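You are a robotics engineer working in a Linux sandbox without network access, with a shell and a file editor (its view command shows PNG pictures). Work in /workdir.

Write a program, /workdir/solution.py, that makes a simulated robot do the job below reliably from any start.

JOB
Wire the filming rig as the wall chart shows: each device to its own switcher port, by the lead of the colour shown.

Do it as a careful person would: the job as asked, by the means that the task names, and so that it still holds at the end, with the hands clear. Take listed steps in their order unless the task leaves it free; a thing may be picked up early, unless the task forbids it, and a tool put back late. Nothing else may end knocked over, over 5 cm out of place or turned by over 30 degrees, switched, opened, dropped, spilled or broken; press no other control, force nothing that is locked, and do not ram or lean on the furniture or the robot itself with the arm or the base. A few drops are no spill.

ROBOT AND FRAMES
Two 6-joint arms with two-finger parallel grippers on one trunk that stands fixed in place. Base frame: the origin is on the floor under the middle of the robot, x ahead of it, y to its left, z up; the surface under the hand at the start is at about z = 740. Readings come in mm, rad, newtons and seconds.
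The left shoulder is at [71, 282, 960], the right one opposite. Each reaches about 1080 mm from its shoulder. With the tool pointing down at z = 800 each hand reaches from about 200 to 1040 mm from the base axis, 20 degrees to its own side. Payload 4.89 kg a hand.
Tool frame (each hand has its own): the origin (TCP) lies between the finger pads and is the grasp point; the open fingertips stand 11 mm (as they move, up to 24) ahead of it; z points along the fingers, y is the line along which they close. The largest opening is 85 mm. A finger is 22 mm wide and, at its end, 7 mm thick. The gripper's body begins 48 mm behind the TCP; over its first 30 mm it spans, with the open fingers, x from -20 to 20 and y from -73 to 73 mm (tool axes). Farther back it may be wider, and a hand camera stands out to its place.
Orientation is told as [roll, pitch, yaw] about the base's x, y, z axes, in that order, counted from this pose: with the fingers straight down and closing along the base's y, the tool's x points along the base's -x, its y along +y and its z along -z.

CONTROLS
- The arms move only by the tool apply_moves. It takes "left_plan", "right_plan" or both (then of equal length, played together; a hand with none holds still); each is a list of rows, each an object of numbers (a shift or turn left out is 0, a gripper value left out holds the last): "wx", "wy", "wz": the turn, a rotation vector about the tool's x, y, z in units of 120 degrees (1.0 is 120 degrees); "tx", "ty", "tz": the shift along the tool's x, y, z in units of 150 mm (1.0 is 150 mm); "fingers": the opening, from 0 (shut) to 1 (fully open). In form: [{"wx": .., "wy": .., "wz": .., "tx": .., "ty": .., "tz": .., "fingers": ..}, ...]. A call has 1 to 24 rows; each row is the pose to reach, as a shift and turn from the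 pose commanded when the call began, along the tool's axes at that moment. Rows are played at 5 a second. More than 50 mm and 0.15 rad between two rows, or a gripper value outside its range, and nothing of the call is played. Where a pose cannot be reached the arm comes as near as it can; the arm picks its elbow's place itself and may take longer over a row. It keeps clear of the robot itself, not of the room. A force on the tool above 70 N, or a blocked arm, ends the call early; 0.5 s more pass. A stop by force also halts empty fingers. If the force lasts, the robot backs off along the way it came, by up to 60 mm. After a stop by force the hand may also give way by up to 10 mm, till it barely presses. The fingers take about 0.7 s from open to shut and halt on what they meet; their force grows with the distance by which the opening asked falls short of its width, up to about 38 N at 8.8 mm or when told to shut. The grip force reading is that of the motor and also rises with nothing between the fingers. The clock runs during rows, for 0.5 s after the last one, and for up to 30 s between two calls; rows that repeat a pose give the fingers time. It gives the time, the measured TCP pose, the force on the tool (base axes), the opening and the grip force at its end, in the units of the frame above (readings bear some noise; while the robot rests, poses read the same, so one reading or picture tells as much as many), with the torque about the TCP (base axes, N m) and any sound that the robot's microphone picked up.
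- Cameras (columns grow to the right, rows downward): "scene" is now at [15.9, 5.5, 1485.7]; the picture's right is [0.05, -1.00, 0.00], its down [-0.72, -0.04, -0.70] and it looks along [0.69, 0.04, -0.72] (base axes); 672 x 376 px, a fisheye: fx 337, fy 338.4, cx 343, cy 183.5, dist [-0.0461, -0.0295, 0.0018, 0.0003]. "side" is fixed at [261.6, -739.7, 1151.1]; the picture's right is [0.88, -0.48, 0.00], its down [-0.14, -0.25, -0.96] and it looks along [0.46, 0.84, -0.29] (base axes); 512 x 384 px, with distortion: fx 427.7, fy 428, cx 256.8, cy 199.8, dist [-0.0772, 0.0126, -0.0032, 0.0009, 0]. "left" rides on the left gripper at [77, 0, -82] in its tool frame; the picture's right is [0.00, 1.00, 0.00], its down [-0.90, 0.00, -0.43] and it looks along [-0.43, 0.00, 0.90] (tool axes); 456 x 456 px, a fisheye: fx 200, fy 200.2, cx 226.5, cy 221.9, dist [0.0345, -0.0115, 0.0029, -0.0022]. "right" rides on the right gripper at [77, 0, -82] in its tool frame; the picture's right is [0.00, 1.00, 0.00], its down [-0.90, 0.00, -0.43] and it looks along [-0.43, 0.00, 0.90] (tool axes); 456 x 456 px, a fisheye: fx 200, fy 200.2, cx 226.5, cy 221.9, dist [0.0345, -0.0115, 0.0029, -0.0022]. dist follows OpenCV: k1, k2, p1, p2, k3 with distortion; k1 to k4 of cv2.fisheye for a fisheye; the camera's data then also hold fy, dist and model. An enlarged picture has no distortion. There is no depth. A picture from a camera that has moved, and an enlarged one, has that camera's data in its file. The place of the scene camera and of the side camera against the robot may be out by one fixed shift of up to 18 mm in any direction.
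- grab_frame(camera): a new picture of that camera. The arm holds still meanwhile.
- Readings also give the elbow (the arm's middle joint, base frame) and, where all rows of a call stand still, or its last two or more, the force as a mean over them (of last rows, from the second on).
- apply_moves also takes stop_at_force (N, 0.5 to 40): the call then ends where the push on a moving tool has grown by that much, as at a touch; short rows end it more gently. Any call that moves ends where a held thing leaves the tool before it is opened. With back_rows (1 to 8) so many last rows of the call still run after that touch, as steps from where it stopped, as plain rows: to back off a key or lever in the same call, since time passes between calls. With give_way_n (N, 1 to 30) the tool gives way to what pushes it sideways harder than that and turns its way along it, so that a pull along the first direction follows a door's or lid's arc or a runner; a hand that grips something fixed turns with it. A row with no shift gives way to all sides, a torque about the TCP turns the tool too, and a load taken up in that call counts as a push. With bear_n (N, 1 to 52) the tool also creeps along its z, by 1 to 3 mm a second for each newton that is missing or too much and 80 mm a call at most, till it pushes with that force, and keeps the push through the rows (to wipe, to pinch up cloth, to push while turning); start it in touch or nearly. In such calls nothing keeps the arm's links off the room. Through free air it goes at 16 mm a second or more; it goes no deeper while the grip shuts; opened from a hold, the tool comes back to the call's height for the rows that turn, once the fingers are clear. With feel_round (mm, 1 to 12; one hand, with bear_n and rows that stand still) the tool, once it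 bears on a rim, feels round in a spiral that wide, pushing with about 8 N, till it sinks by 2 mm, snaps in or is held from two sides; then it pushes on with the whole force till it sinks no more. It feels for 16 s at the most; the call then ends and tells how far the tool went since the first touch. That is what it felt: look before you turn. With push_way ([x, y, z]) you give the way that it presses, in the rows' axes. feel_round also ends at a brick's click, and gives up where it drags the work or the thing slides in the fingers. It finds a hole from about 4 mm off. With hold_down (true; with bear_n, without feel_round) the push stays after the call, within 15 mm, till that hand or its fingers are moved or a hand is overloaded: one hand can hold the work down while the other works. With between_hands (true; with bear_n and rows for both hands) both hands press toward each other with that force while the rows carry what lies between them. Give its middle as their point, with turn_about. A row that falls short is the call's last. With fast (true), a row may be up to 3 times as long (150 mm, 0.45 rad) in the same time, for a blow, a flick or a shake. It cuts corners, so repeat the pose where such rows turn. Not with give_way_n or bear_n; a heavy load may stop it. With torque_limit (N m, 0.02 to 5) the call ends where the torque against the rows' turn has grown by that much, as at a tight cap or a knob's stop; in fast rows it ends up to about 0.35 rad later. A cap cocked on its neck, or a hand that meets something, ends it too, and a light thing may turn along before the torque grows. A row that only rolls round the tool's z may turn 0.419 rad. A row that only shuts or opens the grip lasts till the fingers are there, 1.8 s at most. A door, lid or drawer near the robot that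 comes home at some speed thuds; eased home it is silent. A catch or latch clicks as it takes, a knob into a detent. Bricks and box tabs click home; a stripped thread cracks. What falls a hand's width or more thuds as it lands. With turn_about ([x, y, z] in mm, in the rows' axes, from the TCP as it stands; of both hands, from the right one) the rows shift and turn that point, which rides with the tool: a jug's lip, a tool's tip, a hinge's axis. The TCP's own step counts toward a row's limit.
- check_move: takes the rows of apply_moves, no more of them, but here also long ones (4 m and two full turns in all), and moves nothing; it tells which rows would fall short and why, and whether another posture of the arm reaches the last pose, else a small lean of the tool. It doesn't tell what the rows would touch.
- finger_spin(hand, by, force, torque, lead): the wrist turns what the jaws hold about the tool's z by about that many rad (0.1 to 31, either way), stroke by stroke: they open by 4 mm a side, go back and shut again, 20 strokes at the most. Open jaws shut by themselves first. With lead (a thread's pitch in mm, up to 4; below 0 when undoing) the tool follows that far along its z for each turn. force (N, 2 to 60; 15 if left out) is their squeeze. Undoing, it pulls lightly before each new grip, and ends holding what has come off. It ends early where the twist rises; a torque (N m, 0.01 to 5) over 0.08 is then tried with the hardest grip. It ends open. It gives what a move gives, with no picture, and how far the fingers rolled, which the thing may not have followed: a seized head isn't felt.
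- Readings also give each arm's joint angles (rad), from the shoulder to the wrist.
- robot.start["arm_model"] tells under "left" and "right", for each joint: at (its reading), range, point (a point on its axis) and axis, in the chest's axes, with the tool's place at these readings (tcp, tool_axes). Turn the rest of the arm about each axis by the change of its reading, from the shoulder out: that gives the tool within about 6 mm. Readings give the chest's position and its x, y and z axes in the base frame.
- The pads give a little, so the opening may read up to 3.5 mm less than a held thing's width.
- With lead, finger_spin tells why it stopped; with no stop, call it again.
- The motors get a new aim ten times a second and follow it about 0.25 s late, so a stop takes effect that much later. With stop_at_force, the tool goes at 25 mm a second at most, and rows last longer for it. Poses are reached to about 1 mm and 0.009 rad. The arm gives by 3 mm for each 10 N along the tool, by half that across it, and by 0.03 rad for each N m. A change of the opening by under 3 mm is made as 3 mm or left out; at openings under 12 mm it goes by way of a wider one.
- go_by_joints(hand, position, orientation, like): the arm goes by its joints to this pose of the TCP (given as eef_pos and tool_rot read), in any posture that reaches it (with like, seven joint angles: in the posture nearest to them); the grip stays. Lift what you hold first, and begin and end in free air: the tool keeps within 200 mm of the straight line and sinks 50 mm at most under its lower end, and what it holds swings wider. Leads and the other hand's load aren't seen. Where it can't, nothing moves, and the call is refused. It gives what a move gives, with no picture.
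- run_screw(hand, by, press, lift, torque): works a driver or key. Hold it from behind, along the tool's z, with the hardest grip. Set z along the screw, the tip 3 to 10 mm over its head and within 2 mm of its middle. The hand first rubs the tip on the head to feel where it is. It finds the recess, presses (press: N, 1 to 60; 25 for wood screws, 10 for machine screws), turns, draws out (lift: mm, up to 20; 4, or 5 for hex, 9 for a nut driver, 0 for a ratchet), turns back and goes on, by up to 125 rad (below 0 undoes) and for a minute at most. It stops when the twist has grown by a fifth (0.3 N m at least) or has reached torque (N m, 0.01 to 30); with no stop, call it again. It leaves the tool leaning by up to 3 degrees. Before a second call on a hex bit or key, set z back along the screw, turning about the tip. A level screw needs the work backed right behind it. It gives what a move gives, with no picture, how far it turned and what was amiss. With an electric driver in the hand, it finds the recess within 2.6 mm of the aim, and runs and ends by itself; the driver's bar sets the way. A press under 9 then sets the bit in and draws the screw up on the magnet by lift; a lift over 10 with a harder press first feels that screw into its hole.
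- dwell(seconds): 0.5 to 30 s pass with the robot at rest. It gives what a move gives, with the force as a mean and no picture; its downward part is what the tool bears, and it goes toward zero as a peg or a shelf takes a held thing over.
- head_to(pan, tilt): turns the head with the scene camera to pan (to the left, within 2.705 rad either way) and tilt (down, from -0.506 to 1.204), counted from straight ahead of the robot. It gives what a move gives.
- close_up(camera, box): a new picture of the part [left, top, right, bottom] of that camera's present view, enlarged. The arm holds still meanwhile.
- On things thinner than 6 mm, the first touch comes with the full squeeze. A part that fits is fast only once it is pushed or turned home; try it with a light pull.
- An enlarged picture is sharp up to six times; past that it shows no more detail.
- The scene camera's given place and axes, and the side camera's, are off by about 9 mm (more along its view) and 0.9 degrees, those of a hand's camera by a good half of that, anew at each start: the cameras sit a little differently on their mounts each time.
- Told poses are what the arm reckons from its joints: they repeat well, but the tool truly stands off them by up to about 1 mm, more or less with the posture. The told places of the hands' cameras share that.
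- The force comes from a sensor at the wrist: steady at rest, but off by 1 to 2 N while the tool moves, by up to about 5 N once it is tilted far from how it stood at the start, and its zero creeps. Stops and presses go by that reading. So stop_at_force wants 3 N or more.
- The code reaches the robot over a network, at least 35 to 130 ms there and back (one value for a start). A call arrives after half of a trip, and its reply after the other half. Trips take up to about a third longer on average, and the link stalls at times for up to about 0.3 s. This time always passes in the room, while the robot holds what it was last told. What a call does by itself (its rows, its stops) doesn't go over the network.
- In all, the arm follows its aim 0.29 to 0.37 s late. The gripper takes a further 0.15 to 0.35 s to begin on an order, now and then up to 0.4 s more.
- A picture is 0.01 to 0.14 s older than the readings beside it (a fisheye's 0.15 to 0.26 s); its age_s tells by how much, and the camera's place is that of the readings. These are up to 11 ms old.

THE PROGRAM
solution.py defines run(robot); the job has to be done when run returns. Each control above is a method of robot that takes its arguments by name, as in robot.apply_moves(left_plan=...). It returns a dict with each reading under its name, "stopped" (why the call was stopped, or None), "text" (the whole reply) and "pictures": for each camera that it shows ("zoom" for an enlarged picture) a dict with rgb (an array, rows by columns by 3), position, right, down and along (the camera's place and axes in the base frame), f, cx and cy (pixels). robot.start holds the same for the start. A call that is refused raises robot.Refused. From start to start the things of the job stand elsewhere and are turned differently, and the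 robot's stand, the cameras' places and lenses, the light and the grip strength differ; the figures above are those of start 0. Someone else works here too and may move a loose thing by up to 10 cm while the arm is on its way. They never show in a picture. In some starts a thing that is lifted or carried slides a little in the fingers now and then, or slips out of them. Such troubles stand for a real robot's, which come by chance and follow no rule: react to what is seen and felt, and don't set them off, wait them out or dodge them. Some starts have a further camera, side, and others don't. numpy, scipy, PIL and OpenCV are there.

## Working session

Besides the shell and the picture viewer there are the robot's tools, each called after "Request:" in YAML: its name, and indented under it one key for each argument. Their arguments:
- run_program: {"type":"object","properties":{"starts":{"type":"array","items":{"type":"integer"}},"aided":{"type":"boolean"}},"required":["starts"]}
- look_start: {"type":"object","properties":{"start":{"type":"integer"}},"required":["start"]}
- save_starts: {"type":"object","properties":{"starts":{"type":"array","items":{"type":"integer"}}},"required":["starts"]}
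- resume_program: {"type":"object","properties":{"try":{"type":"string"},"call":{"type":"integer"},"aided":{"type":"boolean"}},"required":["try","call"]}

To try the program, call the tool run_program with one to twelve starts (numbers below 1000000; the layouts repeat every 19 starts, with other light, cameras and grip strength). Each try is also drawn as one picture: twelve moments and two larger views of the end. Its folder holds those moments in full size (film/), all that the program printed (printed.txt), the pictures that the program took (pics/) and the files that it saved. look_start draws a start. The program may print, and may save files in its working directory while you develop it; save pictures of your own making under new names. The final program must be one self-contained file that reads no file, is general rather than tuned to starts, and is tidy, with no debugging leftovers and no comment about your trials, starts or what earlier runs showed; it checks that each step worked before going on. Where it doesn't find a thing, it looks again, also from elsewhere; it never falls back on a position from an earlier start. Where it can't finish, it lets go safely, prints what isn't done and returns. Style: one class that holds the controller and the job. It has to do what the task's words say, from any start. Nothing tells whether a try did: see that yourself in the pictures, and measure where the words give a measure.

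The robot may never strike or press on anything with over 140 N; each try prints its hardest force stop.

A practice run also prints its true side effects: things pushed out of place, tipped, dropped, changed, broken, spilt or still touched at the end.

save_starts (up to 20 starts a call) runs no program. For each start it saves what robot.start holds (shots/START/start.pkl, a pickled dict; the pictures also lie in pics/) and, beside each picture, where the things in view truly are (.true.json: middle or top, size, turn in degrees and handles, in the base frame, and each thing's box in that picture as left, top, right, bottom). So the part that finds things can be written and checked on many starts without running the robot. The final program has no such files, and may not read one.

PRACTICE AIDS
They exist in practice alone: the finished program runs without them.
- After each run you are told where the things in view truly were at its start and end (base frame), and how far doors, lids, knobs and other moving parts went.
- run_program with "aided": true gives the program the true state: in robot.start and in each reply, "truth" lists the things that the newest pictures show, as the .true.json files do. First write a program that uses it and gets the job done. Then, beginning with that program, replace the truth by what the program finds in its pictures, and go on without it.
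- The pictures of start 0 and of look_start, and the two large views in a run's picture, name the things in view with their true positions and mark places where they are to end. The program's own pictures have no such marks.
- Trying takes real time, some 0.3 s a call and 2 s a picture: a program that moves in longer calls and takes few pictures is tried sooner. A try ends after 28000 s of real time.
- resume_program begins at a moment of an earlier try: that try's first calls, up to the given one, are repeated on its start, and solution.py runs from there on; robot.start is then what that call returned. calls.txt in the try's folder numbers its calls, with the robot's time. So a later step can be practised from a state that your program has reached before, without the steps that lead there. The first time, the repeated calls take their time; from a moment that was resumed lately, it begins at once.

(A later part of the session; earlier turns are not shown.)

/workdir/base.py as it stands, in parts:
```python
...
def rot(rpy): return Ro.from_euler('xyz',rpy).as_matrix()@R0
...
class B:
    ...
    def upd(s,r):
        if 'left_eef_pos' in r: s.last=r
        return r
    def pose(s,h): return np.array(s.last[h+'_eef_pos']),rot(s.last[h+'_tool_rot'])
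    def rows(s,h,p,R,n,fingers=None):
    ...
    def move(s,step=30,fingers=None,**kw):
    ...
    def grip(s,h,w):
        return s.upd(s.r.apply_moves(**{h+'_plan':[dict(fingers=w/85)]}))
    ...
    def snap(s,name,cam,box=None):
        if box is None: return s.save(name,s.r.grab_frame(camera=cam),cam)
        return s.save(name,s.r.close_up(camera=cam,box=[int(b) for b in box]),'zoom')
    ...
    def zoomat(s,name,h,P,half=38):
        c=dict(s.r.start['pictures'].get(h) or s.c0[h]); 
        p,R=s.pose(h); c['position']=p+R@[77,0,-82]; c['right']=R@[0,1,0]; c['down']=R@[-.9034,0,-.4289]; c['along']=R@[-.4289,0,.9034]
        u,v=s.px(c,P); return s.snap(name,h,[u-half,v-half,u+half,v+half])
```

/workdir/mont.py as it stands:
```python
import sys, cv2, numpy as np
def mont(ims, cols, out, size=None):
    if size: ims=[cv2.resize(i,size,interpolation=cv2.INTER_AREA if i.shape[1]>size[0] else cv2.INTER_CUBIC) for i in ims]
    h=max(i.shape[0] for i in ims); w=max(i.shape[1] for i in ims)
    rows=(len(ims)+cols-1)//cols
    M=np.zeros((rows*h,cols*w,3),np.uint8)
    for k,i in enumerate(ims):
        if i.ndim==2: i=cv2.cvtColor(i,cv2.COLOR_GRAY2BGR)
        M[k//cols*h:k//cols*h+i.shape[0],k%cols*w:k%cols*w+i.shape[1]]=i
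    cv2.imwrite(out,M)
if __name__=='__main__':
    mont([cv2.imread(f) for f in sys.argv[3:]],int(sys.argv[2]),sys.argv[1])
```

View /workdir/v/a.png

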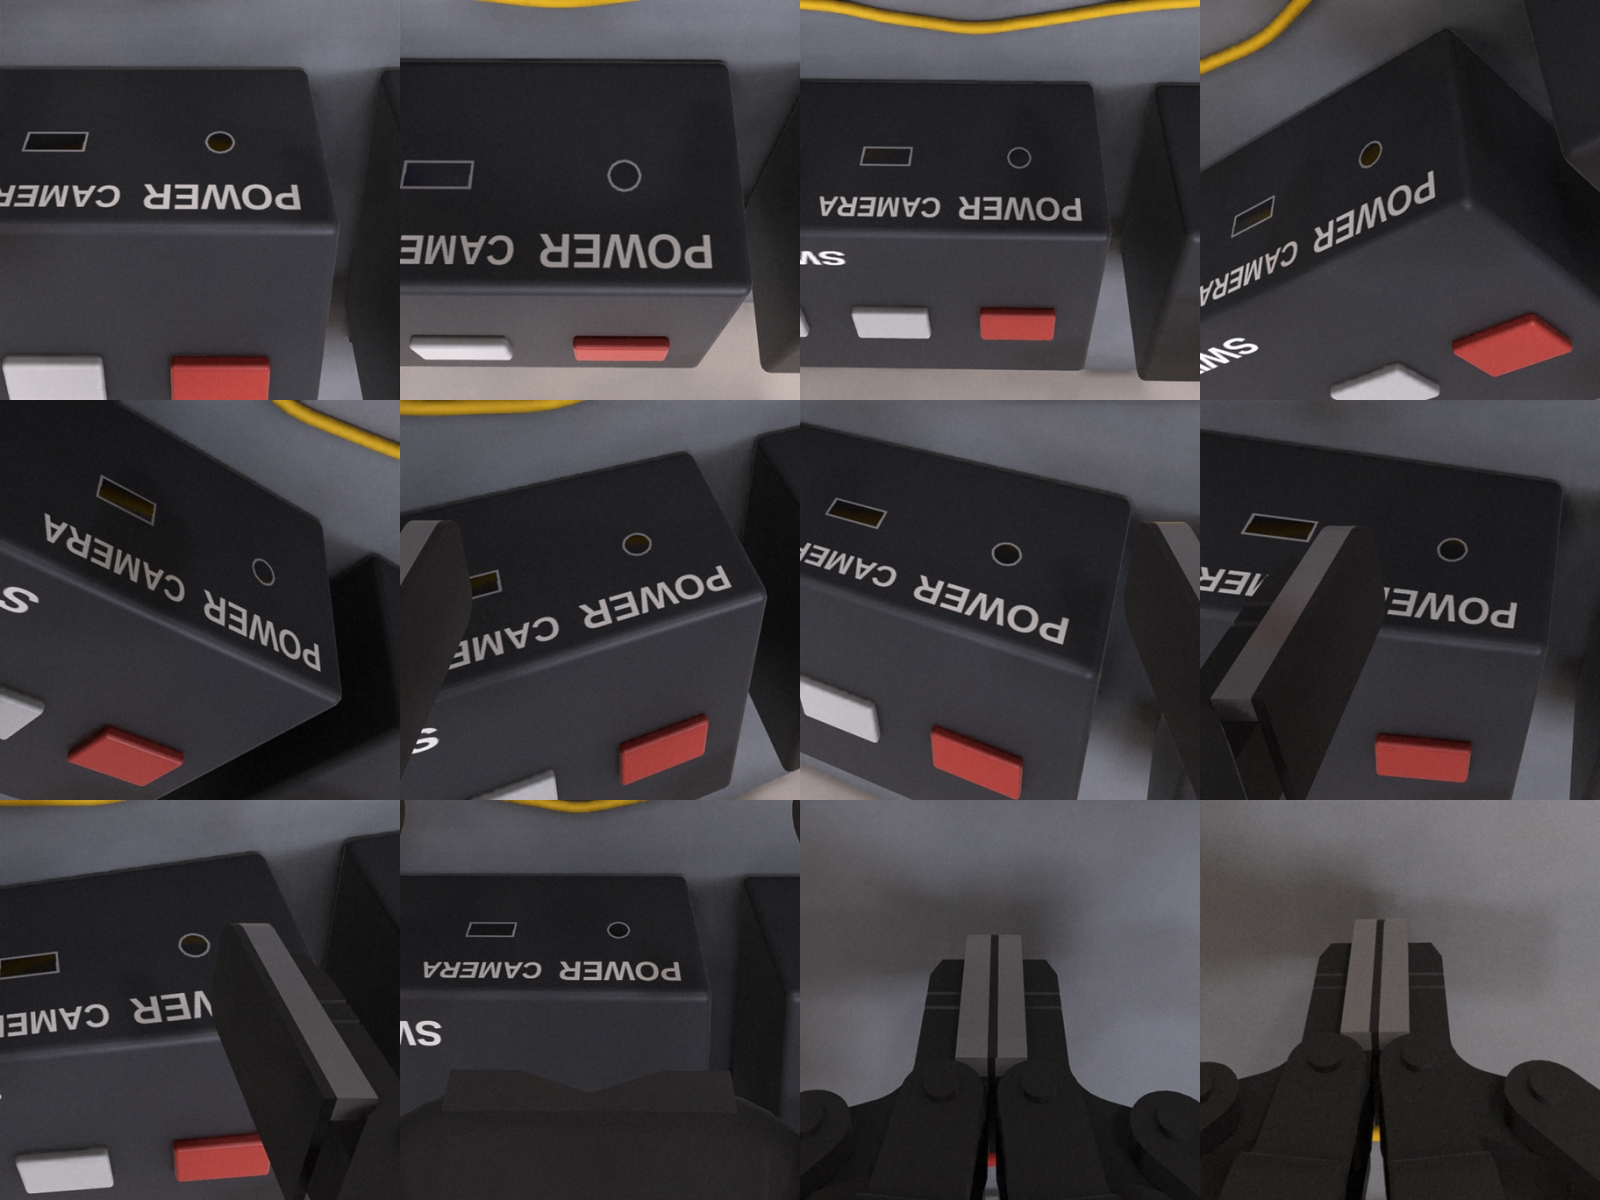

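```bash
cd /workdir; cat > cal0.py <<'E'
import pickle,numpy as np,cv2
from base import *
from mont import mont
from scipy.optimize import least_squares
def cam(p,x=np.zeros(6)):
    A=np.array([p['right'],p['down'],p['along']]).T
    return p['position']+A@x[:3], A@Ro.from_rotvec(x[3:]).as_matrix()
def proj(p,P,x=np.zeros(6)):
    o,A=cam(p,x); v=(np.asarray(P)-o)@A
    return np.stack([p['cx']+p['f']*v[...,0]/v[...,2],p['cy']+p['f']*v[...,1]/v[...,2]],-1)
S=8
def rect(p,P,x,hw=25,hh=14):
    a=np.arange(-hw*S,hw*S+1)/S; b=np.arange(-hh*S,hh*S+1)/S
    G=P+a[None,:,None]*np.array([0,-1,0])+b[:,None,None]*np.array([0,0,-1])
    uv=proj(p,G,x).astype(np.float32)
    return cv2.remap(p['rgb'],uv[...,0],uv[...,1],cv2.INTER_CUBIC),G
def tmpl(w,h,rnd):
    a=np.arange(-int((w/2+1.8)*S),int((w/2+1.8)*S)+1)/S; b=np.arange(-int((h/2+1.8)*S),int((h/2+1.8)*S)+1)/S
    X,Y=np.meshgrid(a,b)
    d=np.hypot(X,Y)-w/2 if rnd else np.maximum(abs(X)-w/2,abs(Y)-h/2)
    return np.exp(-d*d/(2*.3**2)).astype(np.float32)
def find(p,P,x,k):
    im,G=rect(p,P,x); g=im.min(2).astype(np.float32)
    g=cv2.morphologyEx(cv2.GaussianBlur(g,(0,0),.8),cv2.MORPH_TOPHAT,np.ones((11,11)))
    T=tmpl(*k); r=cv2.matchTemplate(g,T,cv2.TM_CCOEFF_NORMED)
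    j,i=np.unravel_index(r.argmax(),r.shape)
    s=r[j,i]
    di=.5*(r[j,i-1]-r[j,i+1])/(r[j,i-1]-2*s+r[j,i+1]) if 0<i<r.shape[1]-1 else 0; dj=.5*(r[j-1,i]-r[j+1,i])/(r[j-1,i]-2*s+r[j+1,i]) if 0<j<r.shape[0]-1 else 0
    Q=G[j+T.shape[0]//2,i+T.shape[1]//2]+np.array([0,-di,-dj])/S
    return s,Q,proj(p,Q,x),im
if __name__=='__main__':
  for h,ports in (('left',[([822,175,770],(6.4,6.4,1)),([822,135,770],(15,5.6,0))]),('right',[([822,-85,770],(4.5,4.5,1))])):
    ps=[pickle.load(open(f'runs/004_start0/c_{h}{i}.pkl','rb')) for i in range(10)]
    x=np.zeros(6); Ps=np.array([a for a,b in ports],float)
    for it in range(3):
        obs=[];ims=[]
        for i,p in enumerate(ps):
            for k,(P,kind) in enumerate(ports):
                s,Q,uv,im=find(p,Ps[k],x,kind); ims.append(im)
                if it==2: print(i,k,round(s,2),Q.round(2))
                if s>.7: obs.append((p,k,uv))
        f=lambda z:np.concatenate([proj(p,z[6+3*k:9+3*k],z[:6])-uv for p,k,uv in obs]+[z[:3]*.2,z[3:6]*100])
        r=least_squares(f,np.r_[x,Ps.ravel()],x_scale=np.r_[1,1,1,.01,.01,.01,np.ones(Ps.size)]); x=r.x[:6]; Ps=r.x[6:].reshape(-1,3)
        print(h,len(obs),x.round(4),Ps.round(2),np.sqrt(np.mean(r.fun[:-6]**2)))
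    print(np.sqrt(np.diag(np.linalg.inv(r.jac.T@r.jac))).round(4))
    for k,(P,kind) in enumerate(ports):
        best=max((np.mean([find(p,Ps[k],x,(kind[0]+a,kind[1]+(a if kind[2] else b),kind[2]))[0] for p in ps[:3]]),a,b) for a in np.arange(-.8,.81,.1) for b in ([0] if kind[2] else np.arange(-.8,.81,.1)))
        print(kind,best)
    for p in ps[:4]:
        st=p['state']; R=rot(st[h+'_tool_rot']); o,A=cam(p); print('told mount',(R.T@(o-st[h+'_eef_pos'])).round(2),Ro.from_matrix(R.T@A).as_rotvec().round(4))
    if h=='left': mont([i[:,:,::-1] for i in ims[:8]],4,'v/a.png')
E
python3 cal0.py
```

```text
left 0 [0. 0. 0. 0. 0. 0.] [[822. 175. 770.]
 [822. 135. 770.]] nan
left 0 [0. 0. 0. 0. 0. 0.] [[822. 175. 770.]
 [822. 135. 770.]] nan
0 0 0.6 [822.   176.53 774.91]
0 1 0.49 [822.   119.25 761.31]
1 0 0.32 [822.   156.73 778.54]
1 1 0.5 [822.   120.08 772.01]
2 0 0.3 [822.   166.19 761.23]
2 1 0.5 [822.   120.69 767.26]
3 0 0.6 [822.   161.67 775.55]
3 1 0.35 [822.   125.54 775.39]
4 0 0.58 [822.   192.76 774.95]
4 1 0.49 [822.   134.35 761.24]
5 0 0.66 [822.   180.73 777.98]
5 1 0.34 [822.   131.73 764.79]
6 0 0.64 [822.   172.42 777.91]
6 1 0.42 [822.   119.25 764.62]
7 0 0.64 [822.   174.83 777.86]
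7 1 0.47 [822.   119.25 764.6 ]
8 0 0.31 [822.   158.77 772.3 ]
8 1 0.53 [822.   119.25 765.35]
9 0 0.62 [822.   176.57 770.43]
9 1 0.36 [822.   150.75 776.36]
left 0 [0. 0. 0. 0. 0. 0.] [[822. 175. 770.]
 [822. 135. 770.]] nan
numpy/_core/fromnumeric.py:3860: RuntimeWarning: Mean of empty slice.
  return _methods._mean(a, axis=axis, dtype=dtype,
numpy/_core/_methods.py:144: RuntimeWarning: invalid value encountered in scalar divide
  ret = ret.dtype.type(ret / rcount)
Traceback (most recent call last):
  File "/workdir/cal0.py", line 45, in <module>
    print(np.sqrt(np.diag(np.linalg.inv(r.jac.T@r.jac))).round(4))
                          ~~~~~~~~~~~~~^^^^^^^^^^^^^^^
numpy.linalg.LinAlgError: Singular matrix
```

```bash
cd /workdir; sed -i 's/\[822,175,770\]/[833,176,768]/; s/\[822,135,770\]/[833,134,768]/; s/\[822,-85,770\]/[833,-88,768]/; s/s>.7/s>.62/' cal0.py; python3 cal0.py
```

```text
left 1 [ 0.  0. -0. -0.  0. -0.] [[838.75 162.37 761.08]
 [833.   134.   768.  ]] 1.6910697403173738e-08
left 0 [-0. -0.  0.  0. -0.  0.] [[838.75 162.37 761.08]
 [833.   134.   768.  ]] nan
0 0 0.34 [838.75 155.85 753.91]
0 1 0.37 [833.   138.91 765.19]
1 0 0.21 [838.75 168.92 759.54]
1 1 0.5 [833.   118.25 768.  ]
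2 0 0.34 [838.75 177.55 770.08]
2 1 0.5 [833.   118.87 760.53]
3 0 0.31 [838.75 158.43 763.56]
3 1 0.37 [833.   127.3  772.62]
4 0 0.62 [838.75 162.4  761.07]
4 1 0.51 [833.   147.48 775.04]
5 0 0.44 [838.75 142.37 766.33]
5 1 0.37 [833.   146.27 770.26]
6 0 0.31 [838.75 148.63 759.85]
6 1 0.37 [833.   132.98 770.15]
7 0 0.38 [838.75 144.63 764.94]
7 1 0.28 [833.   141.32 769.38]
8 0 0.34 [838.75 160.73 760.98]
8 1 0.37 [833.   142.96 771.14]
9 0 0.32 [838.75 156.15 758.89]
9 1 0.34 [833.   139.26 758.5 ]
left 0 [-0. -0.  0.  0. -0.  0.] [[838.75 162.37 761.08]
 [833.   134.   768.  ]] nan
numpy/_core/fromnumeric.py:3860: RuntimeWarning: Mean of empty slice.
  return _methods._mean(a, axis=axis, dtype=dtype,
numpy/_core/_methods.py:144: RuntimeWarning: invalid value encountered in scalar divide
  ret = ret.dtype.type(ret / rcount)
Traceback (most recent call last):
  File "/workdir/cal0.py", line 45, in <module>
    print(np.sqrt(np.diag(np.linalg.inv(r.jac.T@r.jac))).round(4))
                          ~~~~~~~~~~~~~^^^^^^^^^^^^^^^
numpy.linalg.LinAlgError: Singular matrix
```

```bash
cd /workdir; cat > t.py <<'E'
from cal0 import *
uv=np.array([(220,141),(224,175),(219,157),(170,153),(263,171),(236,143),(206,153),(252,149),(194,144),(218,129)])*456/400
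ps=[pickle.load(open(f'runs/004_start0/c_left{i}.pkl','rb')) for i in range(10)]
f=lambda z:np.concatenate([proj(p,z[6:],z[:6])-u for p,u in zip(ps,uv)]+[z[:3]*.2,z[3:6]*100])
r=least_squares(f,np.r_[np.zeros(6),822,175,770]); print(r.x.round(3),r.fun.round(1))
mont([rect(p,r.x[6:]-[0,15,0],r.x[:6],hw=40)[0][:,:,::-1] for p in ps[:4]],2,'v/a.png')
E
python3 t.py
```

```text
[-1.14000e-01 -1.10100e+00 -1.87900e+00 -1.00000e-03 -4.00000e-03
 -1.00000e-03  8.03885e+02  1.65708e+02  7.72496e+02] [-0.2 -0.6  0.2  0.1 -0.1  0.  -0.3 -0.5 -0.2 -0.2  0.6  1.   0.7  0.2
 -0.5 -0.1 -0.2 -0.  -0.1  0.1 -0.  -0.2 -0.4 -0.1 -0.4 -0.1]
```

View /workdir/v/a.png

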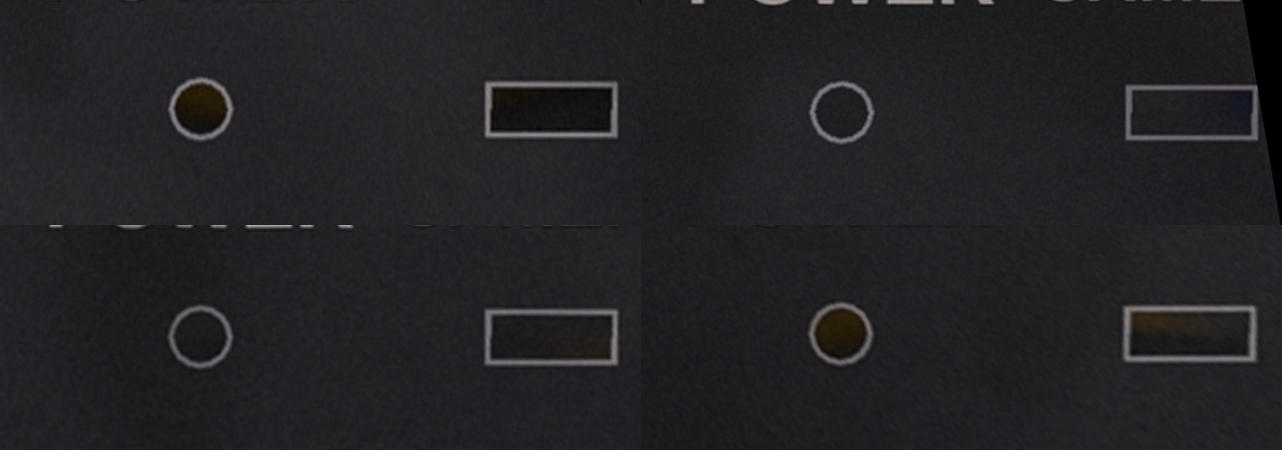

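```bash
cd /workdir; sed -i 's/\[833,176,768\],(6.4,6.4,1)/[804,166,772],(7.2,7.2,1)/; s/\[833,134,768\],(15,5.6,0)/[804,122,772],(15.8,6.4,0)/; s/\[833,-88,768\],(4.5,4.5,1)/[804,-95,772],(5.2,5.2,1)/; s/s>.62/s>.7/' cal0.py; python3 cal0.py
cat > t.py <<'E'
from cal0 import *
ys=[370,270,166,100,10,-95,-175,-280]
for i in range(8):
    p=pickle.load(open(f'runs/003_start0/z{i}.pkl','rb'))
    for k in [(7.2,7.2,1),(15.8,6.4,0),(5.2,5.2,1),(13.8,6.4,0)]:
      for dy in (-25,0,25):
        s,Q,uv,im=find(p,np.array([804,ys[i]+dy,772.]),np.array([0,-1,-2,0,-.004,0]) if i<5 else np.zeros(6),k)
        if s>.7: print(i,k,round(s,2),Q.round(1))
E
python3 t.py
```

```text
left 19 [-2.1250e-01 -1.2175e+00 -2.0985e+00 -8.0000e-04 -4.4000e-03 -2.0000e-03] [[803.88 165.57 772.45]
 [803.96 121.67 772.41]] 0.36647000972005006
left 19 [-2.4080e-01 -1.1768e+00 -2.0468e+00 -9.0000e-04 -4.3000e-03 -2.0000e-03] [[803.9  165.57 772.49]
 [803.97 121.7  772.44]] 0.3710904989495437
0 0 0.97 [803.9  165.52 772.74]
0 1 0.96 [803.97 121.63 772.63]
1 0 0.97 [803.9  165.52 772.36]
1 1 0.97 [803.97 121.69 772.32]
2 0 0.98 [803.9  165.56 772.4 ]
2 1 0.98 [803.97 121.64 772.33]
3 0 0.97 [803.9  165.59 772.68]
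3 1 0.97 [803.97 121.77 772.62]
4 0 0.98 [803.9  165.66 772.55]
4 1 0.96 [803.97 121.74 772.54]
5 0 0.97 [803.9  165.64 772.24]
5 1 0.61 [803.97 121.85 772.19]
6 0 0.97 [803.9  165.49 772.5 ]
6 1 0.98 [803.97 121.54 772.42]
7 0 0.97 [803.9  165.64 772.45]
7 1 0.97 [803.97 121.73 772.41]
8 0 0.98 [803.9  165.58 772.48]
8 1 0.91 [803.97 121.77 772.39]
9 0 0.98 [803.9  165.65 772.53]
9 1 0.97 [803.97 121.79 772.36]
left 19 [-2.4140e-01 -1.1777e+00 -2.0479e+00 -9.0000e-04 -4.3000e-03 -2.0000e-03] [[803.9  165.57 772.48]
 [803.97 121.7  772.44]] 0.37124978211241355
[0.7106 0.6166 0.4233 0.0029 0.0036 0.0018 0.2211 0.2307 0.3538 0.2295
 0.2514 0.3856]
(7.2, 7.2, 1) (np.float32(0.9747267), np.float64(-2.220446049250313e-16), 0)
(15.8, 6.4, 0) (np.float32(0.97645736), np.float64(0.09999999999999976), np.float64(-0.1000000000000002))
told mount [ 78.1    1.04 -81.9 ] [-0.3478 -0.3476  1.5421]
told mount [ 78.15   1.22 -81.58] [-0.3472 -0.3474  1.5418]
told mount [ 77.98   1.05 -81.73] [-0.3473 -0.3479  1.5426]
told mount [ 78.08   0.99 -81.46] [-0.3492 -0.3494  1.5419]
right 9 [ 4.3317e+00  1.2060e-01 -5.7213e+00 -3.0000e-03 -7.4000e-03  9.3000e-03] [[ 804.22 -102.43  771.5 ]] 0.35663597694298915
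right 9 [ 4.3287e+00  1.2010e-01 -5.7235e+00 -3.0000e-03 -7.4000e-03  9.3000e-03] [[ 804.21 -102.43  771.5 ]] 0.35711257054780804
0 0 0.98 [ 804.21 -102.48  771.3 ]
1 0 0.98 [ 804.21 -102.55  771.58]
2 0 0.98 [ 804.21 -102.32  771.31]
3 0 0.98 [ 804.21 -102.34  771.66]
4 0 0.98 [ 804.21 -102.44  771.58]
5 0 0.97 [ 804.21 -102.36  771.47]
6 0 0.97 [ 804.21 -102.37  771.55]
7 0 0.41 [ 804.21 -102.21  771.12]
8 0 0.98 [ 804.21 -102.48  771.39]
9 0 0.98 [ 804.21 -102.38  771.75]
right 9 [ 4.3281e+00  1.2010e-01 -5.7240e+00 -3.0000e-03 -7.4000e-03  9.3000e-03] [[ 804.21 -102.43  771.5 ]] 0.3569795666287324
[1.023  0.8783 0.7704 0.0044 0.0053 0.003  0.2454 0.3219 0.4927]
(5.2, 5.2, 1) (np.float32(0.97645146), np.float64(-2.220446049250313e-16), 0)
told mount [ 77.5    0.32 -81.9 ] [-0.3478 -0.3472  1.5422]
told mount [ 77.55   0.41 -82.13] [-0.3485 -0.3487  1.5425]
told mount [ 77.55   0.61 -81.78] [-0.3483 -0.349   1.5427]
told mount [ 77.59   0.42 -81.99] [-0.3478 -0.3502  1.5428]
0 (7.2, 7.2, 1) 0.96 [804.  377.3 772.1]
0 (7.2, 7.2, 1) 0.96 [804.  377.3 772.1]
1 (15.8, 6.4, 0) 0.97 [804.  257.8 771.6]
1 (15.8, 6.4, 0) 0.97 [804.  257.8 771.6]
1 (13.8, 6.4, 0) 0.85 [804.  258.8 771.6]
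1 (13.8, 6.4, 0) 0.85 [804.  258.8 771.6]
2 (7.2, 7.2, 1) 0.97 [804.  165.6 772.3]
3 (15.8, 6.4, 0) 0.97 [804.  121.7 771.9]
3 (5.2, 5.2, 1) 0.97 [804.   77.8 771.8]
3 (13.8, 6.4, 0) 0.86 [804.  120.7 771.9]
4 (15.8, 6.4, 0) 0.97 [804.  -10.1 772.1]
4 (15.8, 6.4, 0) 0.76 [804.   32.7 772.2]
4 (13.8, 6.4, 0) 0.84 [804.   -9.  772.1]
4 (13.8, 6.4, 0) 0.97 [804.   33.7 772.2]
5 (5.2, 5.2, 1) 0.95 [ 804.  -104.7  770.2]
5 (5.2, 5.2, 1) 0.95 [ 804.  -104.7  770.2]
6 (15.8, 6.4, 0) 0.71 [ 804.  -195.7  769.8]
6 (13.8, 6.4, 0) 0.89 [ 804.  -194.5  769.8]
7 (15.8, 6.4, 0) 0.85 [ 804.  -304.   769.7]
7 (13.8, 6.4, 0) 0.73 [ 804.  -304.9  769.7]
```

```bash
cd /workdir; cat >> base.py <<'E'
def Rz(a): return Ro.from_euler('z',a).as_matrix()
LEAN=np.radians(12)
TIP=dict(red=10,blue=9,green=14,white=9,yellow=9); WID=dict(red=12,blue=20,green=12,white=17,yellow=20)
def toolR(az): return Rz(az)@rot([0,-LEAN,0])
def tcp_for(c,az,back=1.5): # body centre c
    d=np.array([np.cos(az),np.sin(az),0]); return np.array(c)-d*(back+4.3)+[0,0,20.3]
def settle(b,h,p,R,n=2):
    for i in range(n):
        b.move(**{h:(p,R)})
    q,Q=b.pose(h); print('settle err',(q-p).round(1),Ro.from_matrix(Q@R.T).as_rotvec().round(3))
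def pick(b,h,col,cen,yaw):
    az=np.radians(yaw+90); az=(az+np.pi)%(2*np.pi)-np.pi; d=np.array([np.cos(az),np.sin(az),0]); c=np.array(cen,float)-d*(TIP[col]-10)/2
    p=tcp_for(c,az); R=toolR(az)
    b.move(**{h:(p+[0,0,50],R)},fingers=WID[col]+14)
    settle(b,h,p+[0,0,15],R); b.move(**{h:(p,R)},step=3); print(b.pose(h)[0]-p)
    r=b.grip(h,0); print('grip',r[h+'_gripper_width'],r[h+'_grasp_force'],r[h+'_force'],r[h+'_eef_pos'])
    return p,R,c
def st(b,h,tag=''):
    r=b.last; print(tag,r['time_s'],r[h+'_eef_pos'],r[h+'_tool_rot'],r[h+'_force'],r[h+'_wrist_torque'],r[h+'_gripper_width'],r['stopped'] or '',{k:v for k,v in r.items() if 'sound' in k or 'heard' in k} or '')
def shift(b,h,d,n=1,**kw):
    p,R=b.pose(h); return b.upd(b.r.apply_moves(**{h+'_plan':b.rows(h,p+d,R,n)},**kw))
PORT=dict(red=(377.3,165.6),blue=(257.8,121.7),green=(77.7,-102.4),white=(33.7,-192.4),yellow=(-10.2,-302.3))
E
cat > solution.py <<'E'
import sys; sys.path.insert(0,'/workdir')
from base import *
def run(robot):
    b=B(robot); h='left'; col='green'
    b.move(right=([540,-450,1050],rot([0,0,0])))
    p,R,c=pick(b,h,col,[528,275,746],2)
    b.zoomat('g0',h,c,half=40)
    b.move(left=(p+[0,0,70],R)); st(b,h)
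    b.zoomat('g1',h,c+[0,0,70],half=40); b.snap('s1','scene',[200,100,480,260])
    port=np.array([803.9,77.7,772.4]); R=toolR(0)
    c=port-[15+TIP[col]+25,0,0]; p=tcp_for(c,0)
    b.move(left=(p+[-20,0,40],R),step=15); st(b,h)
    settle(b,h,p,R); b.zoomat('g2',h,port-[25,0,0],half=40); b.snap('s2','scene',[200,100,480,260])
    settle(b,h,p+[22,0,0],R);b.zoomat('g3',h,port-[15,0,0],half=40)
    for i in range(24):
        r=shift(b,h,np.array([1,0,0])); st(b,h,i)
        if 'click' in r['text']: print(r['text'])
        if r['left_force'][0]<-40: break
    b.zoomat('g4',h,port-[15,0,0],half=40)
    for i in range(7):
        r=shift(b,h,np.array([-1,0,0])); st(b,h,i)
        if r['left_force'][0]>2: break
    b.grip(h,22); st(b,h)
    shift(b,h,np.array([0,0,40]),3); b.zoomat('g5',h,port-[15,0,0],half=40)
    b.move(left=([600,400,1000],R));b.snap('s3','scene',[200,100,480,260]); b.snap('s4','side',[270,190,370,270])
E
```

```text
(no output)
```

Request:
run_program:
  starts: [0]

```text
start 0: the program ran to its end; ended at 57 s after 56 calls; force stops 0; side effects: none; picture: runs/005_start0/film.png
truly, at the start (base frame, mm): red lead middle [691.0, 108.0, 745.0]; red plug middle [628.0, 363.0, 746.0], turned 11.0 degrees; red plug middle [743.0, -149.0, 746.0], turned -176.0 degrees; blue lead middle [720.0, 137.0, 743.0]; blue plug middle [704.0, 363.0, 746.0], turned 0.0 degrees; blue plug middle [754.0, -88.0, 746.0], turned -176.0 degrees; green lead middle [537.0, 45.0, 743.0]; green plug middle [528.0, 275.0, 746.0], turned 2.0 degrees; green plug middle [546.0, -185.0, 746.0], turned -178.0 degrees; white lead middle [713.0, -65.0, 743.0]; white plug middle [690.0, 197.0, 746.0], turned 5.0 degrees; white plug middle [747.0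, -325.0, 746.0], turned -172.0 degrees; yellow lead middle [723.0, 22.0, 744.0]; yellow plug middle [747.0, 271.0, 746.0], turned 14.0 degrees; yellow plug middle [689.0, -225.0, 746.0], turned -165.0 degrees
truly, at the end (base frame, mm): red lead middle [691.0, 108.0, 745.0]; red plug middle [628.0, 363.0, 746.0], turned 11.0 degrees; red plug middle [743.0, -149.0, 746.0], turned -176.0 degrees; blue lead middle [720.0, 137.0, 743.0]; blue plug middle [704.0, 363.0, 746.0], turned 0.0 degrees; blue plug middle [754.0, -88.0, 746.0], turned -176.0 degrees; green lead middle [609.0, -23.0, 749.0]; green plug middle [792.0, 78.0, 772.0], turned -90.0 degrees; green plug middle [548.0, -217.0, 746.0], turned -167.0 degrees; white lead middle [713.0, -65.0, 743.0]; white plug middle [690.0, 197.0, 746.0], turned 5.0 degrees; white plug middle [747.0, -325.0, 746.0], turned -172.0 degrees; yellow lead middle [723.0, 22.0, 744.0]; yellow plug middle [747.0, 271.0, 746.0], turned 14.0 degrees; yellow plug middle [689.0, -225.0, 746.0], turned -165.0 degrees
05, -0.209, -0.007] [-2.2, -0.2, 0.2] [0.0, -0.04, -0.01] 12.0  
7 29.4 [773.9, 77.8, 791.9] [0.005, -0.208, -0.007] [-3.6, 0.2, 0.7] [-0.05, 0.0, -0.04] 12.0  
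8 30.2 [775.0, 77.9, 792.3] [0.005, -0.208, -0.007] [-3.1, 0.2, 0.3] [-0.06, 0.02, -0.03] 12.0  
9 31.2 [776.0, 78.0, 792.1] [0.005, -0.208, -0.007] [-3.4, 0.1, 0.4] [-0.06, 0.07, -0.03] 12.0  
10 32.1 [776.1, 78.0, 792.1] [0.005, -0.209, -0.007] [-3.4, 0.1, 0.6] [-0.04, 0.06, -0.03] 12.0  
11 33.0 [777.2, 77.9, 792.2] [0.005, -0.206, -0.007] [-5.4, 0.4, 0.3] [-0.04, 0.05, -0.02] 12.0  
12 33.9 [777.6, 77.9, 792.2] [0.005, -0.206, -0.007] [-6.4, 0.7, 0.2] [-0.05, 0.04, -0.01] 12.0  
13 34.8 [778.3, 78.1, 792.3] [0.005, -0.204, -0.007] [-8.1, 0.7, 0.1] [-0.03, 0.07, 0.0] 12.0  
14 35.7 [778.7, 78.1, 792.3] [0.005, -0.204, -0.007] [-9.3, 1.2, 0.6] [-0.05, 0.11, 0.0] 12.0  
15 36.6 [779.6, 78.0, 792.1] [0.007, -0.203, -0.007] [-11.4, 1.2, 1.3] [-0.02, 0.14, 0.0] 12.0  
16 37.5 [780.8, 77.8, 792.3] [0.005, -0.202, -0.007] [-9.8, 1.2, 0.4] [-0.05, 0.12, 0.02] 12.0  
17 38.4 [781.8, 77.8, 792.1] [0.007, -0.204, -0.005] [-9.6, 2.9, 0.7] [0.0, 0.11, 0.08] 12.0  
18 39.3 [782.9, 78.0, 792.2] [0.007, -0.202, -0.007] [-9.7, 0.8, 0.7] [0.02, 0.14, 0.03] 12.0  {'heard': 'snap'}
19 40.2 [783.7, 78.0, 792.2] [0.007, -0.202, -0.007] [-11.2, 1.0, 1.4] [-0.02, 0.17, 0.05] 12.0  
20 41.1 [783.7, 78.0, 792.3] [0.007, -0.201, -0.005] [-13.3, 1.4, 1.4] [-0.03, 0.15, 0.08] 12.0  
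21 42.0 [783.8, 77.8, 792.3] [0.008, -0.197, -0.004] [-16.6, 3.8, 2.4] [0.04, 0.23, 0.13] 12.0  
22 42.9 [783.9, 77.9, 792.3] [0.009, -0.195, -0.006] [-19.4, 2.0, 2.6] [0.02, 0.24, 0.13] 12.0  
23 43.8 [784.0, 77.7, 792.3] [0.01, -0.192, -0.003] [-22.6, 4.3, 3.6] [0.06, 0.35, 0.16] 12.0  
0 44.8 [784.0, 77.8, 792.3] [0.009, -0.192, -0.003] [-19.2, 2.0, 3.1] [0.01, 0.34, 0.14] 12.0  
1 45.6 [784.0, 77.8, 792.3] [0.007, -0.195, -0.004] [-15.9, 1.8, 2.1] [-0.02, 0.32, 0.11] 12.0  
2 46.5 [783.9, 77.8, 792.2] [0.007, -0.197, -0.005] [-12.9, 1.4, 1.7] [-0.03, 0.27, 0.1] 12.0  
3 47.5 [783.9, 77.9, 792.2] [0.007, -0.201, -0.005] [-10.1, 1.1, 1.0] [-0.03, 0.19, 0.07] 12.0  
4 48.4 [783.8, 77.9, 792.1] [0.005, -0.204, -0.005] [-6.9, 0.9, 0.4] [-0.06, 0.16, 0.05] 12.0  
5 49.3 [783.7, 77.9, 792.1] [0.005, -0.206, -0.005] [-3.7, 0.5, 0.1] [-0.06, 0.12, 0.05] 12.0  
6 50.2 [783.7, 77.9, 792.0] [0.005, -0.209, -0.005] [-0.8, 0.2, -0.2] [-0.07, 0.0, 0.02] 12.0  
 51.5 [783.7, 77.9, 792.1] [0.005, -0.209, -0.005] [-0.3, 0.3, 0.2] [-0.07, -0.05, -0.01] 22.4
```

```bash
cd /workdir/runs/005_start0; head -14 printed.txt; python3 -c "
import sys; sys.path.insert(0,'/workdir')
from mont import *
mont([cv2.imread(f+'.png') for f in ['g0','g1','g2','g3','g4','g5','s1','s2','s3']],3,'/workdir/v/a.png',(456,456))"
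```

```text
settle err [0.6 0.2 0. ] [-0.    -0.001 -0.002]
[ 0.02778393 -0.50475155 -0.3       ]
grip 12.0 37.1 [0.3, 0.3, 0.8] [528.2, 266.7, 766.0]
 13.2 [527.8, 267.2, 836.5] [-0.002, -0.211, 1.604] [0.4, 0.6, -0.6] [-0.06, 0.06, 0.03] 12.0  
 18.0 [724.3, 76.9, 833.4] [-0.002, -0.213, 0.0] [-0.1, 0.3, 0.5] [-0.06, -0.02, -0.02] 12.0  
settle err [ 0.2  0.  -0.6] [-0.002  0.005  0.002]
settle err [ 0.2 -0.3 -0.9] [ 0.007 -0.002 -0.006]
0 22.9 [767.1, 77.6, 791.7] [0.005, -0.211, -0.007] [-0.2, 0.5, 0.2] [-0.07, -0.04, -0.01] 12.0  
1 23.8 [768.3, 77.6, 791.7] [0.005, -0.211, -0.007] [-0.2, 0.3, -0.1] [-0.04, -0.05, -0.02] 12.0  
2 24.7 [769.4, 77.8, 792.9] [0.005, -0.211, -0.007] [-0.3, 0.3, 0.1] [-0.06, -0.05, -0.03] 12.0  
3 25.6 [770.6, 77.8, 792.5] [0.005, -0.211, -0.007] [0.0, 0.2, -0.2] [-0.04, -0.02, -0.01] 12.0  
4 26.5 [771.4, 77.9, 792.2] [0.005, -0.211, -0.007] [-0.5, 0.3, -0.2] [-0.06, -0.08, -0.02] 12.0  
5 27.5 [772.3, 77.8, 792.1] [0.005, -0.211, -0.007] [-1.4, 0.1, 0.0] [-0.05, -0.05, -0.02] 12.0  
6 28.5 [772.7, 77.7, 792.2] [0.005, -0.209, -0.007] [-2.2, -0.2, 0.2] [0.0, -0.04, -0.01] 12.0  
```

View /workdir/v/a.png

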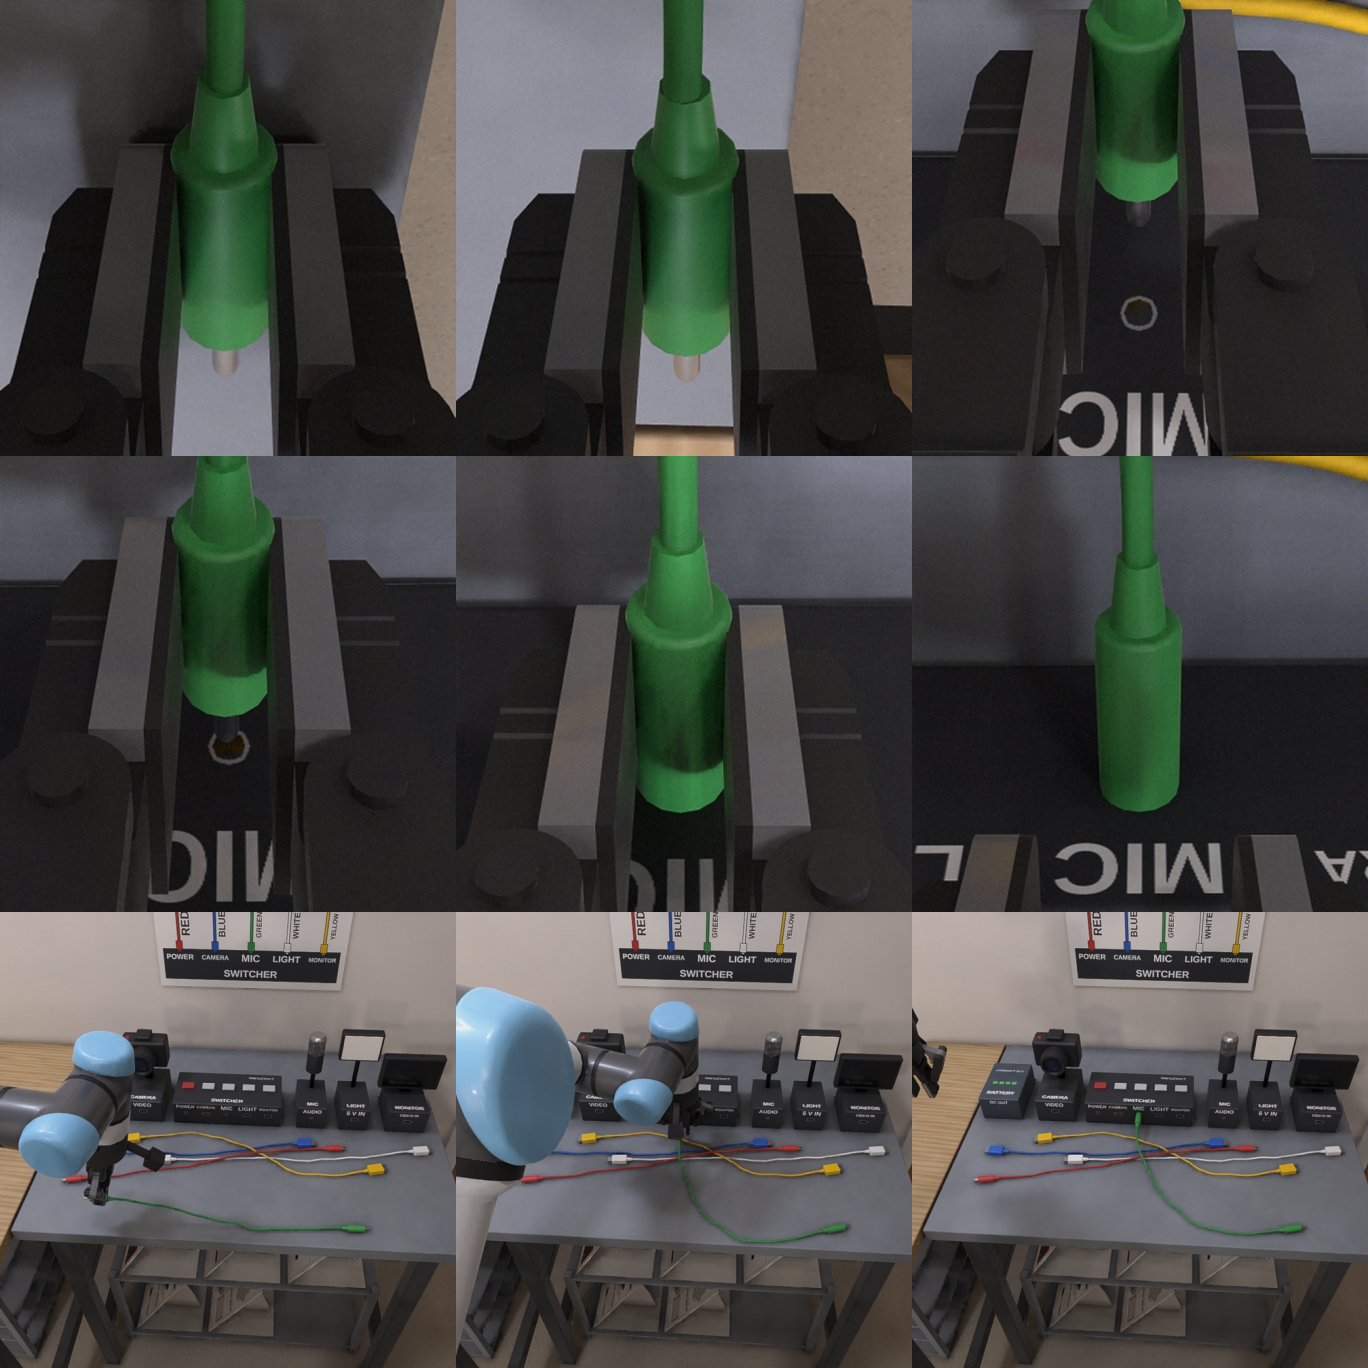

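```bash
cd /workdir; cat > solution.py <<'E'
import sys; sys.path.insert(0,'/workdir')
from base import *
def probe(b,h,col,port,cases):
    for dy,dz,rr,pp,yy in cases:
        Rp=Ro.from_euler('xyz',np.radians([rr,pp,yy])).as_matrix()
        tip=port+[-3,dy,dz]; off=tcp_for([-15-TIP[col],0,0],0)
        p=tip+Rp@off; R=Rp@toolR(0)
        b.move(**{h:(p,R)}); b.move(**{h:(p,R)})
        q,Q=b.pose(h); t0=q-Q@toolR(0).T@off-port
        r=shift(b,h,np.array([9.,0,0]),4,stop_at_force=5)
        q,Q=b.pose(h); t1=q-Q@toolR(0).T@off-port
        print(col,(dy,dz,rr,pp,yy),t0.round(1),t1.round(1),r[h+'_force'],bool(r['stopped']),r.get('heard'))
        shift(b,h,np.array([-4-t1[0],0,0]),2)
def run(robot):
    t=time.time()
    b=B(robot); h='left'; col='yellow'
    b.move(right=([540,-450,1050],rot([0,0,0])))
    p,R,c=pick(b,h,col,[747,271,746],14)
    b.zoomat('g0',h,c,half=40)
    b.move(left=(p+[-20,0,40],R)); st(b,h)
    port=np.array([803.9,257.8,772.4]); R=toolR(0)
    c=port-[15+TIP[col]+25,0,0]; p=tcp_for(c,0)
    b.move(left=(p+[-10,0,10],R),step=15); st(b,h)
    settle(b,h,p,R); b.zoomat('g2',h,port-[25,0,0],half=40); b.snap('s2','scene',[200,100,480,260])
    probe(b,h,col,port,[(0,0,0,0,0)]+[(a,0,0,0,0) for a in(1,2,3,-1,-2,-3)]+[(0,a,0,0,0) for a in(1,2,3,-1,-2,-3)]+[(0,0,a,0,0) for a in(5,10,20)]+[(0,0,0,a,0) for a in(5,10,-5,-10)]+[(0,0,0,0,a) for a in(5,10)])
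    b.zoomat('g3',h,port-[25,0,0],half=40)
    probe(b,h,col,port,[(0,0,0,0,0)])
    r=shift(b,h,np.array([16.,0,0]),8,stop_at_force=25); st(b,h)
    print(time.time()-t)
E
```

```text
(no output)
```

Request:
run_program:
  starts: [0]

```text
start 0: the program ran to its end; ended at 124 s after 107 calls; force stops 0; side effects: film yellow lead a is still touched; picture: runs/006_start0/film.png
truly, at the start (base frame, mm): red lead middle [691.0, 108.0, 745.0]; red plug middle [628.0, 363.0, 746.0], turned 11.0 degrees; red plug middle [743.0, -149.0, 746.0], turned -176.0 degrees; blue lead middle [720.0, 137.0, 743.0]; blue plug middle [704.0, 363.0, 746.0], turned 0.0 degrees; blue plug middle [754.0, -88.0, 746.0], turned -176.0 degrees; green lead middle [537.0, 45.0, 743.0]; green plug middle [528.0, 275.0, 746.0], turned 2.0 degrees; green plug middle [546.0, -185.0, 746.0], turned -178.0 degrees; white lead middle [713.0, -65.0, 743.0]; white plug middle [690.0, 197.0, 746.0], turned 5.0 degrees; white plug middle [747.0, -325.0, 746.0], turned -172.0 degrees; yellow lead middle [723.0, 22.0, 744.0]; yellow plug middle [747.0, 271.0, 746.0], turned 14.0 degrees; yellow plug middle [689.0, -225.0, 746.0], turned -165.0 degrees
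truly, at the end (base frame, mm): red lead middle [684.0, 106.0, 744.0]; red plug middle [628.0, 363.0, 746.0], turned 11.0 degrees; red plug middle [744.0, -150.0, 746.0], turned -172.0 degrees; blue lead middle [720.0, 137.0, 743.0]; blue plug middle [704.0, 363.0, 746.0], turned 0.0 degrees; blue plug middle [754.0, -88.0, 746.0], turned -176.0 degrees; green lead middle [537.0, 45.0, 743.0]; green plug middle [528.0, 275.0, 746.0], turned 2.0 degrees; green plug middle [546.0, -185.0, 746.0], turned -178.0 degrees; white lead middle [713.0, -65.0, 743.0]; white plug middle [690.0, 197.0, 746.0], turned 5.0 degrees; white plug middle [747.0, -325.0, 746.0], turned -172.0 degrees; yellow lead middle [702.0, 50.0, 750.0]; yellow plug middle [785.0, 257.0, 774.0], turned -90.0 degrees; yellow plug middle [691.0, -210.0, 746.0], turned 176.0 degrees; socket set leaflet middle [860.0, 246.0, 483.0], turned -180.0 degrees
settle err [ 0.5 -0.1 -0.2] [ 0.001  0.002 -0.005]
[-0.48218605  0.14256735  0.2       ]
grip 20.0 37.5 [0.0, 0.1, 0.4] [747.9, 266.0, 766.6]
 13.2 [728.1, 265.4, 806.0] [0.004, -0.211, 1.81] [0.4, 0.7, -0.6] [-0.07, 0.08, 0.05] 20.0  
 17.1 [739.5, 258.5, 802.9] [-0.004, -0.208, 0.003] [-0.5, 0.3, 0.0] [-0.06, -0.1, -0.01] 20.0  
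settle err [-0.4 -0.7  0.1] [-0.004 -0.002  0.006]
yellow (0, 0, 0, 0, 0) [-3.1 -0.7 -0.4] [ 2.8 -0.7 -0.3] [1.1, -0.2, -0.4] True None
yellow (1, 0, 0, 0, 0) [-2.5  1.4 -0.3] [ 0.7  1.5 -0.3] [-1.7, -0.1, -0.2] True None
yellow (2, 0, 0, 0, 0) [-3.5  1.8 -0.3] [ 0.7  2.  -0.4] [-0.5, -0.2, -0.4] True None
yellow (3, 0, 0, 0, 0) [-3.7  3.1  0.3] [0.6 3.2 0.3] [-1.2, 0.1, -0.2] True None
yellow (-1, 0, 0, 0, 0) [-2.4 -1.  -0. ] [ 2.4 -0.8 -0.2] [1.1, 0.7, 0.0] True None
yellow (-2, 0, 0, 0, 0) [-2.9 -1.4  0.5] [ 1.9 -0.7  0.3] [0.2, 1.0, -0.3] True None
yellow (-3, 0, 0, 0, 0) [-3.4 -2.8  0.8] [ 0.2 -3.   0.5] [-1.0, 0.5, -0.3] True None
yellow (0, 1, 0, 0, 0) [-3.5  0.   1.2] [2.6 0.2 0.4] [0.8, -0.1, -0.4] True None
yellow (0, 2, 0, 0, 0) [-2.9  0.2  2. ] [1.9 0.  1.6] [0.4, 0.6, -0.8] True None
yellow (0, 3, 0, 0, 0) [-3.8 -0.7  3.9] [ 3.  -0.6  2.5] [0.9, -0.3, -0.5] True None
yellow (0, -1, 0, 0, 0) [-3.4  0.4 -1.6] [ 1.   0.3 -0.8] [-1.6, 0.5, -0.3] True None
yellow (0, -2, 0, 0, 0) [-2.7  0.5 -1.1] [ 0.8  0.4 -1.2] [-1.6, 0.3, 0.2] True None
yellow (0, -3, 0, 0, 0) [-2.8 -0.1 -2.4] [ 0.8 -0.1 -2.7] [-1.2, 0.5, -0.3] True None
yellow (0, 0, 5, 0, 0) [-3.6 -0.6 -0.2] [ 1.  -0.3 -0.6] [-1.2, 0.1, 0.3] True None
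yellow (0, 0, 10, 0, 0) [-2.8 -0.6 -0.4] [ 0.8 -0.4 -0.3] [-0.9, 0.5, 0.3] True None
yellow (0, 0, 20, 0, 0) [-2.6  0.1 -0. ] [ 0.9  0.1 -0.1] [-0.4, 0.9, -0.2] True None
yellow (0, 0, 0, 5, 0) [-3.  -0.1 -0.2] [ 1.6  0.2 -0.5] [-0.6, -0.1, -0.1] True None
yellow (0, 0, 0, 10, 0) [-3.2 -0.   0.1] [2.1 0.4 0.5] [-0.8, -0.4, 1.8] True None
yellow (0, 0, 0, -5, 0) [-3.2 -0.2 -0.8] [ 0.8 -0.2 -1.1] [-1.1, 0.2, 0.5] True None
yellow (0, 0, 0, -10, 0) [-2.3 -0.4  0.3] [ 0.3 -0.1 -0.5] [-0.7, 0.5, 0.6] True None
yellow (0, 0, 0, 0, 5) [-2.5  0.3  0.1] [ 0.7  0.5 -0.3] [-0.5, 0.4, -0.3] True None
yellow (0, 0, 0, 0, 10) [-3.5  0.6 -0.2] [-0.1 -0.2 -0.2] [-1.0, 0.8, 0.4] True None
yellow (0, 0, 0, 0, 0) [-2.7  0.1 -0.2] [1.5 0.1 0.4] [-0.1, 0.4, 0.3] True None
 123.6 [780.3, 257.6, 794.5] [0.0, -0.194, 0.001] [-19.2, 0.4, 6.0] [0.0, 0.14, -0.02] 20.0  
417.91320157051086
```

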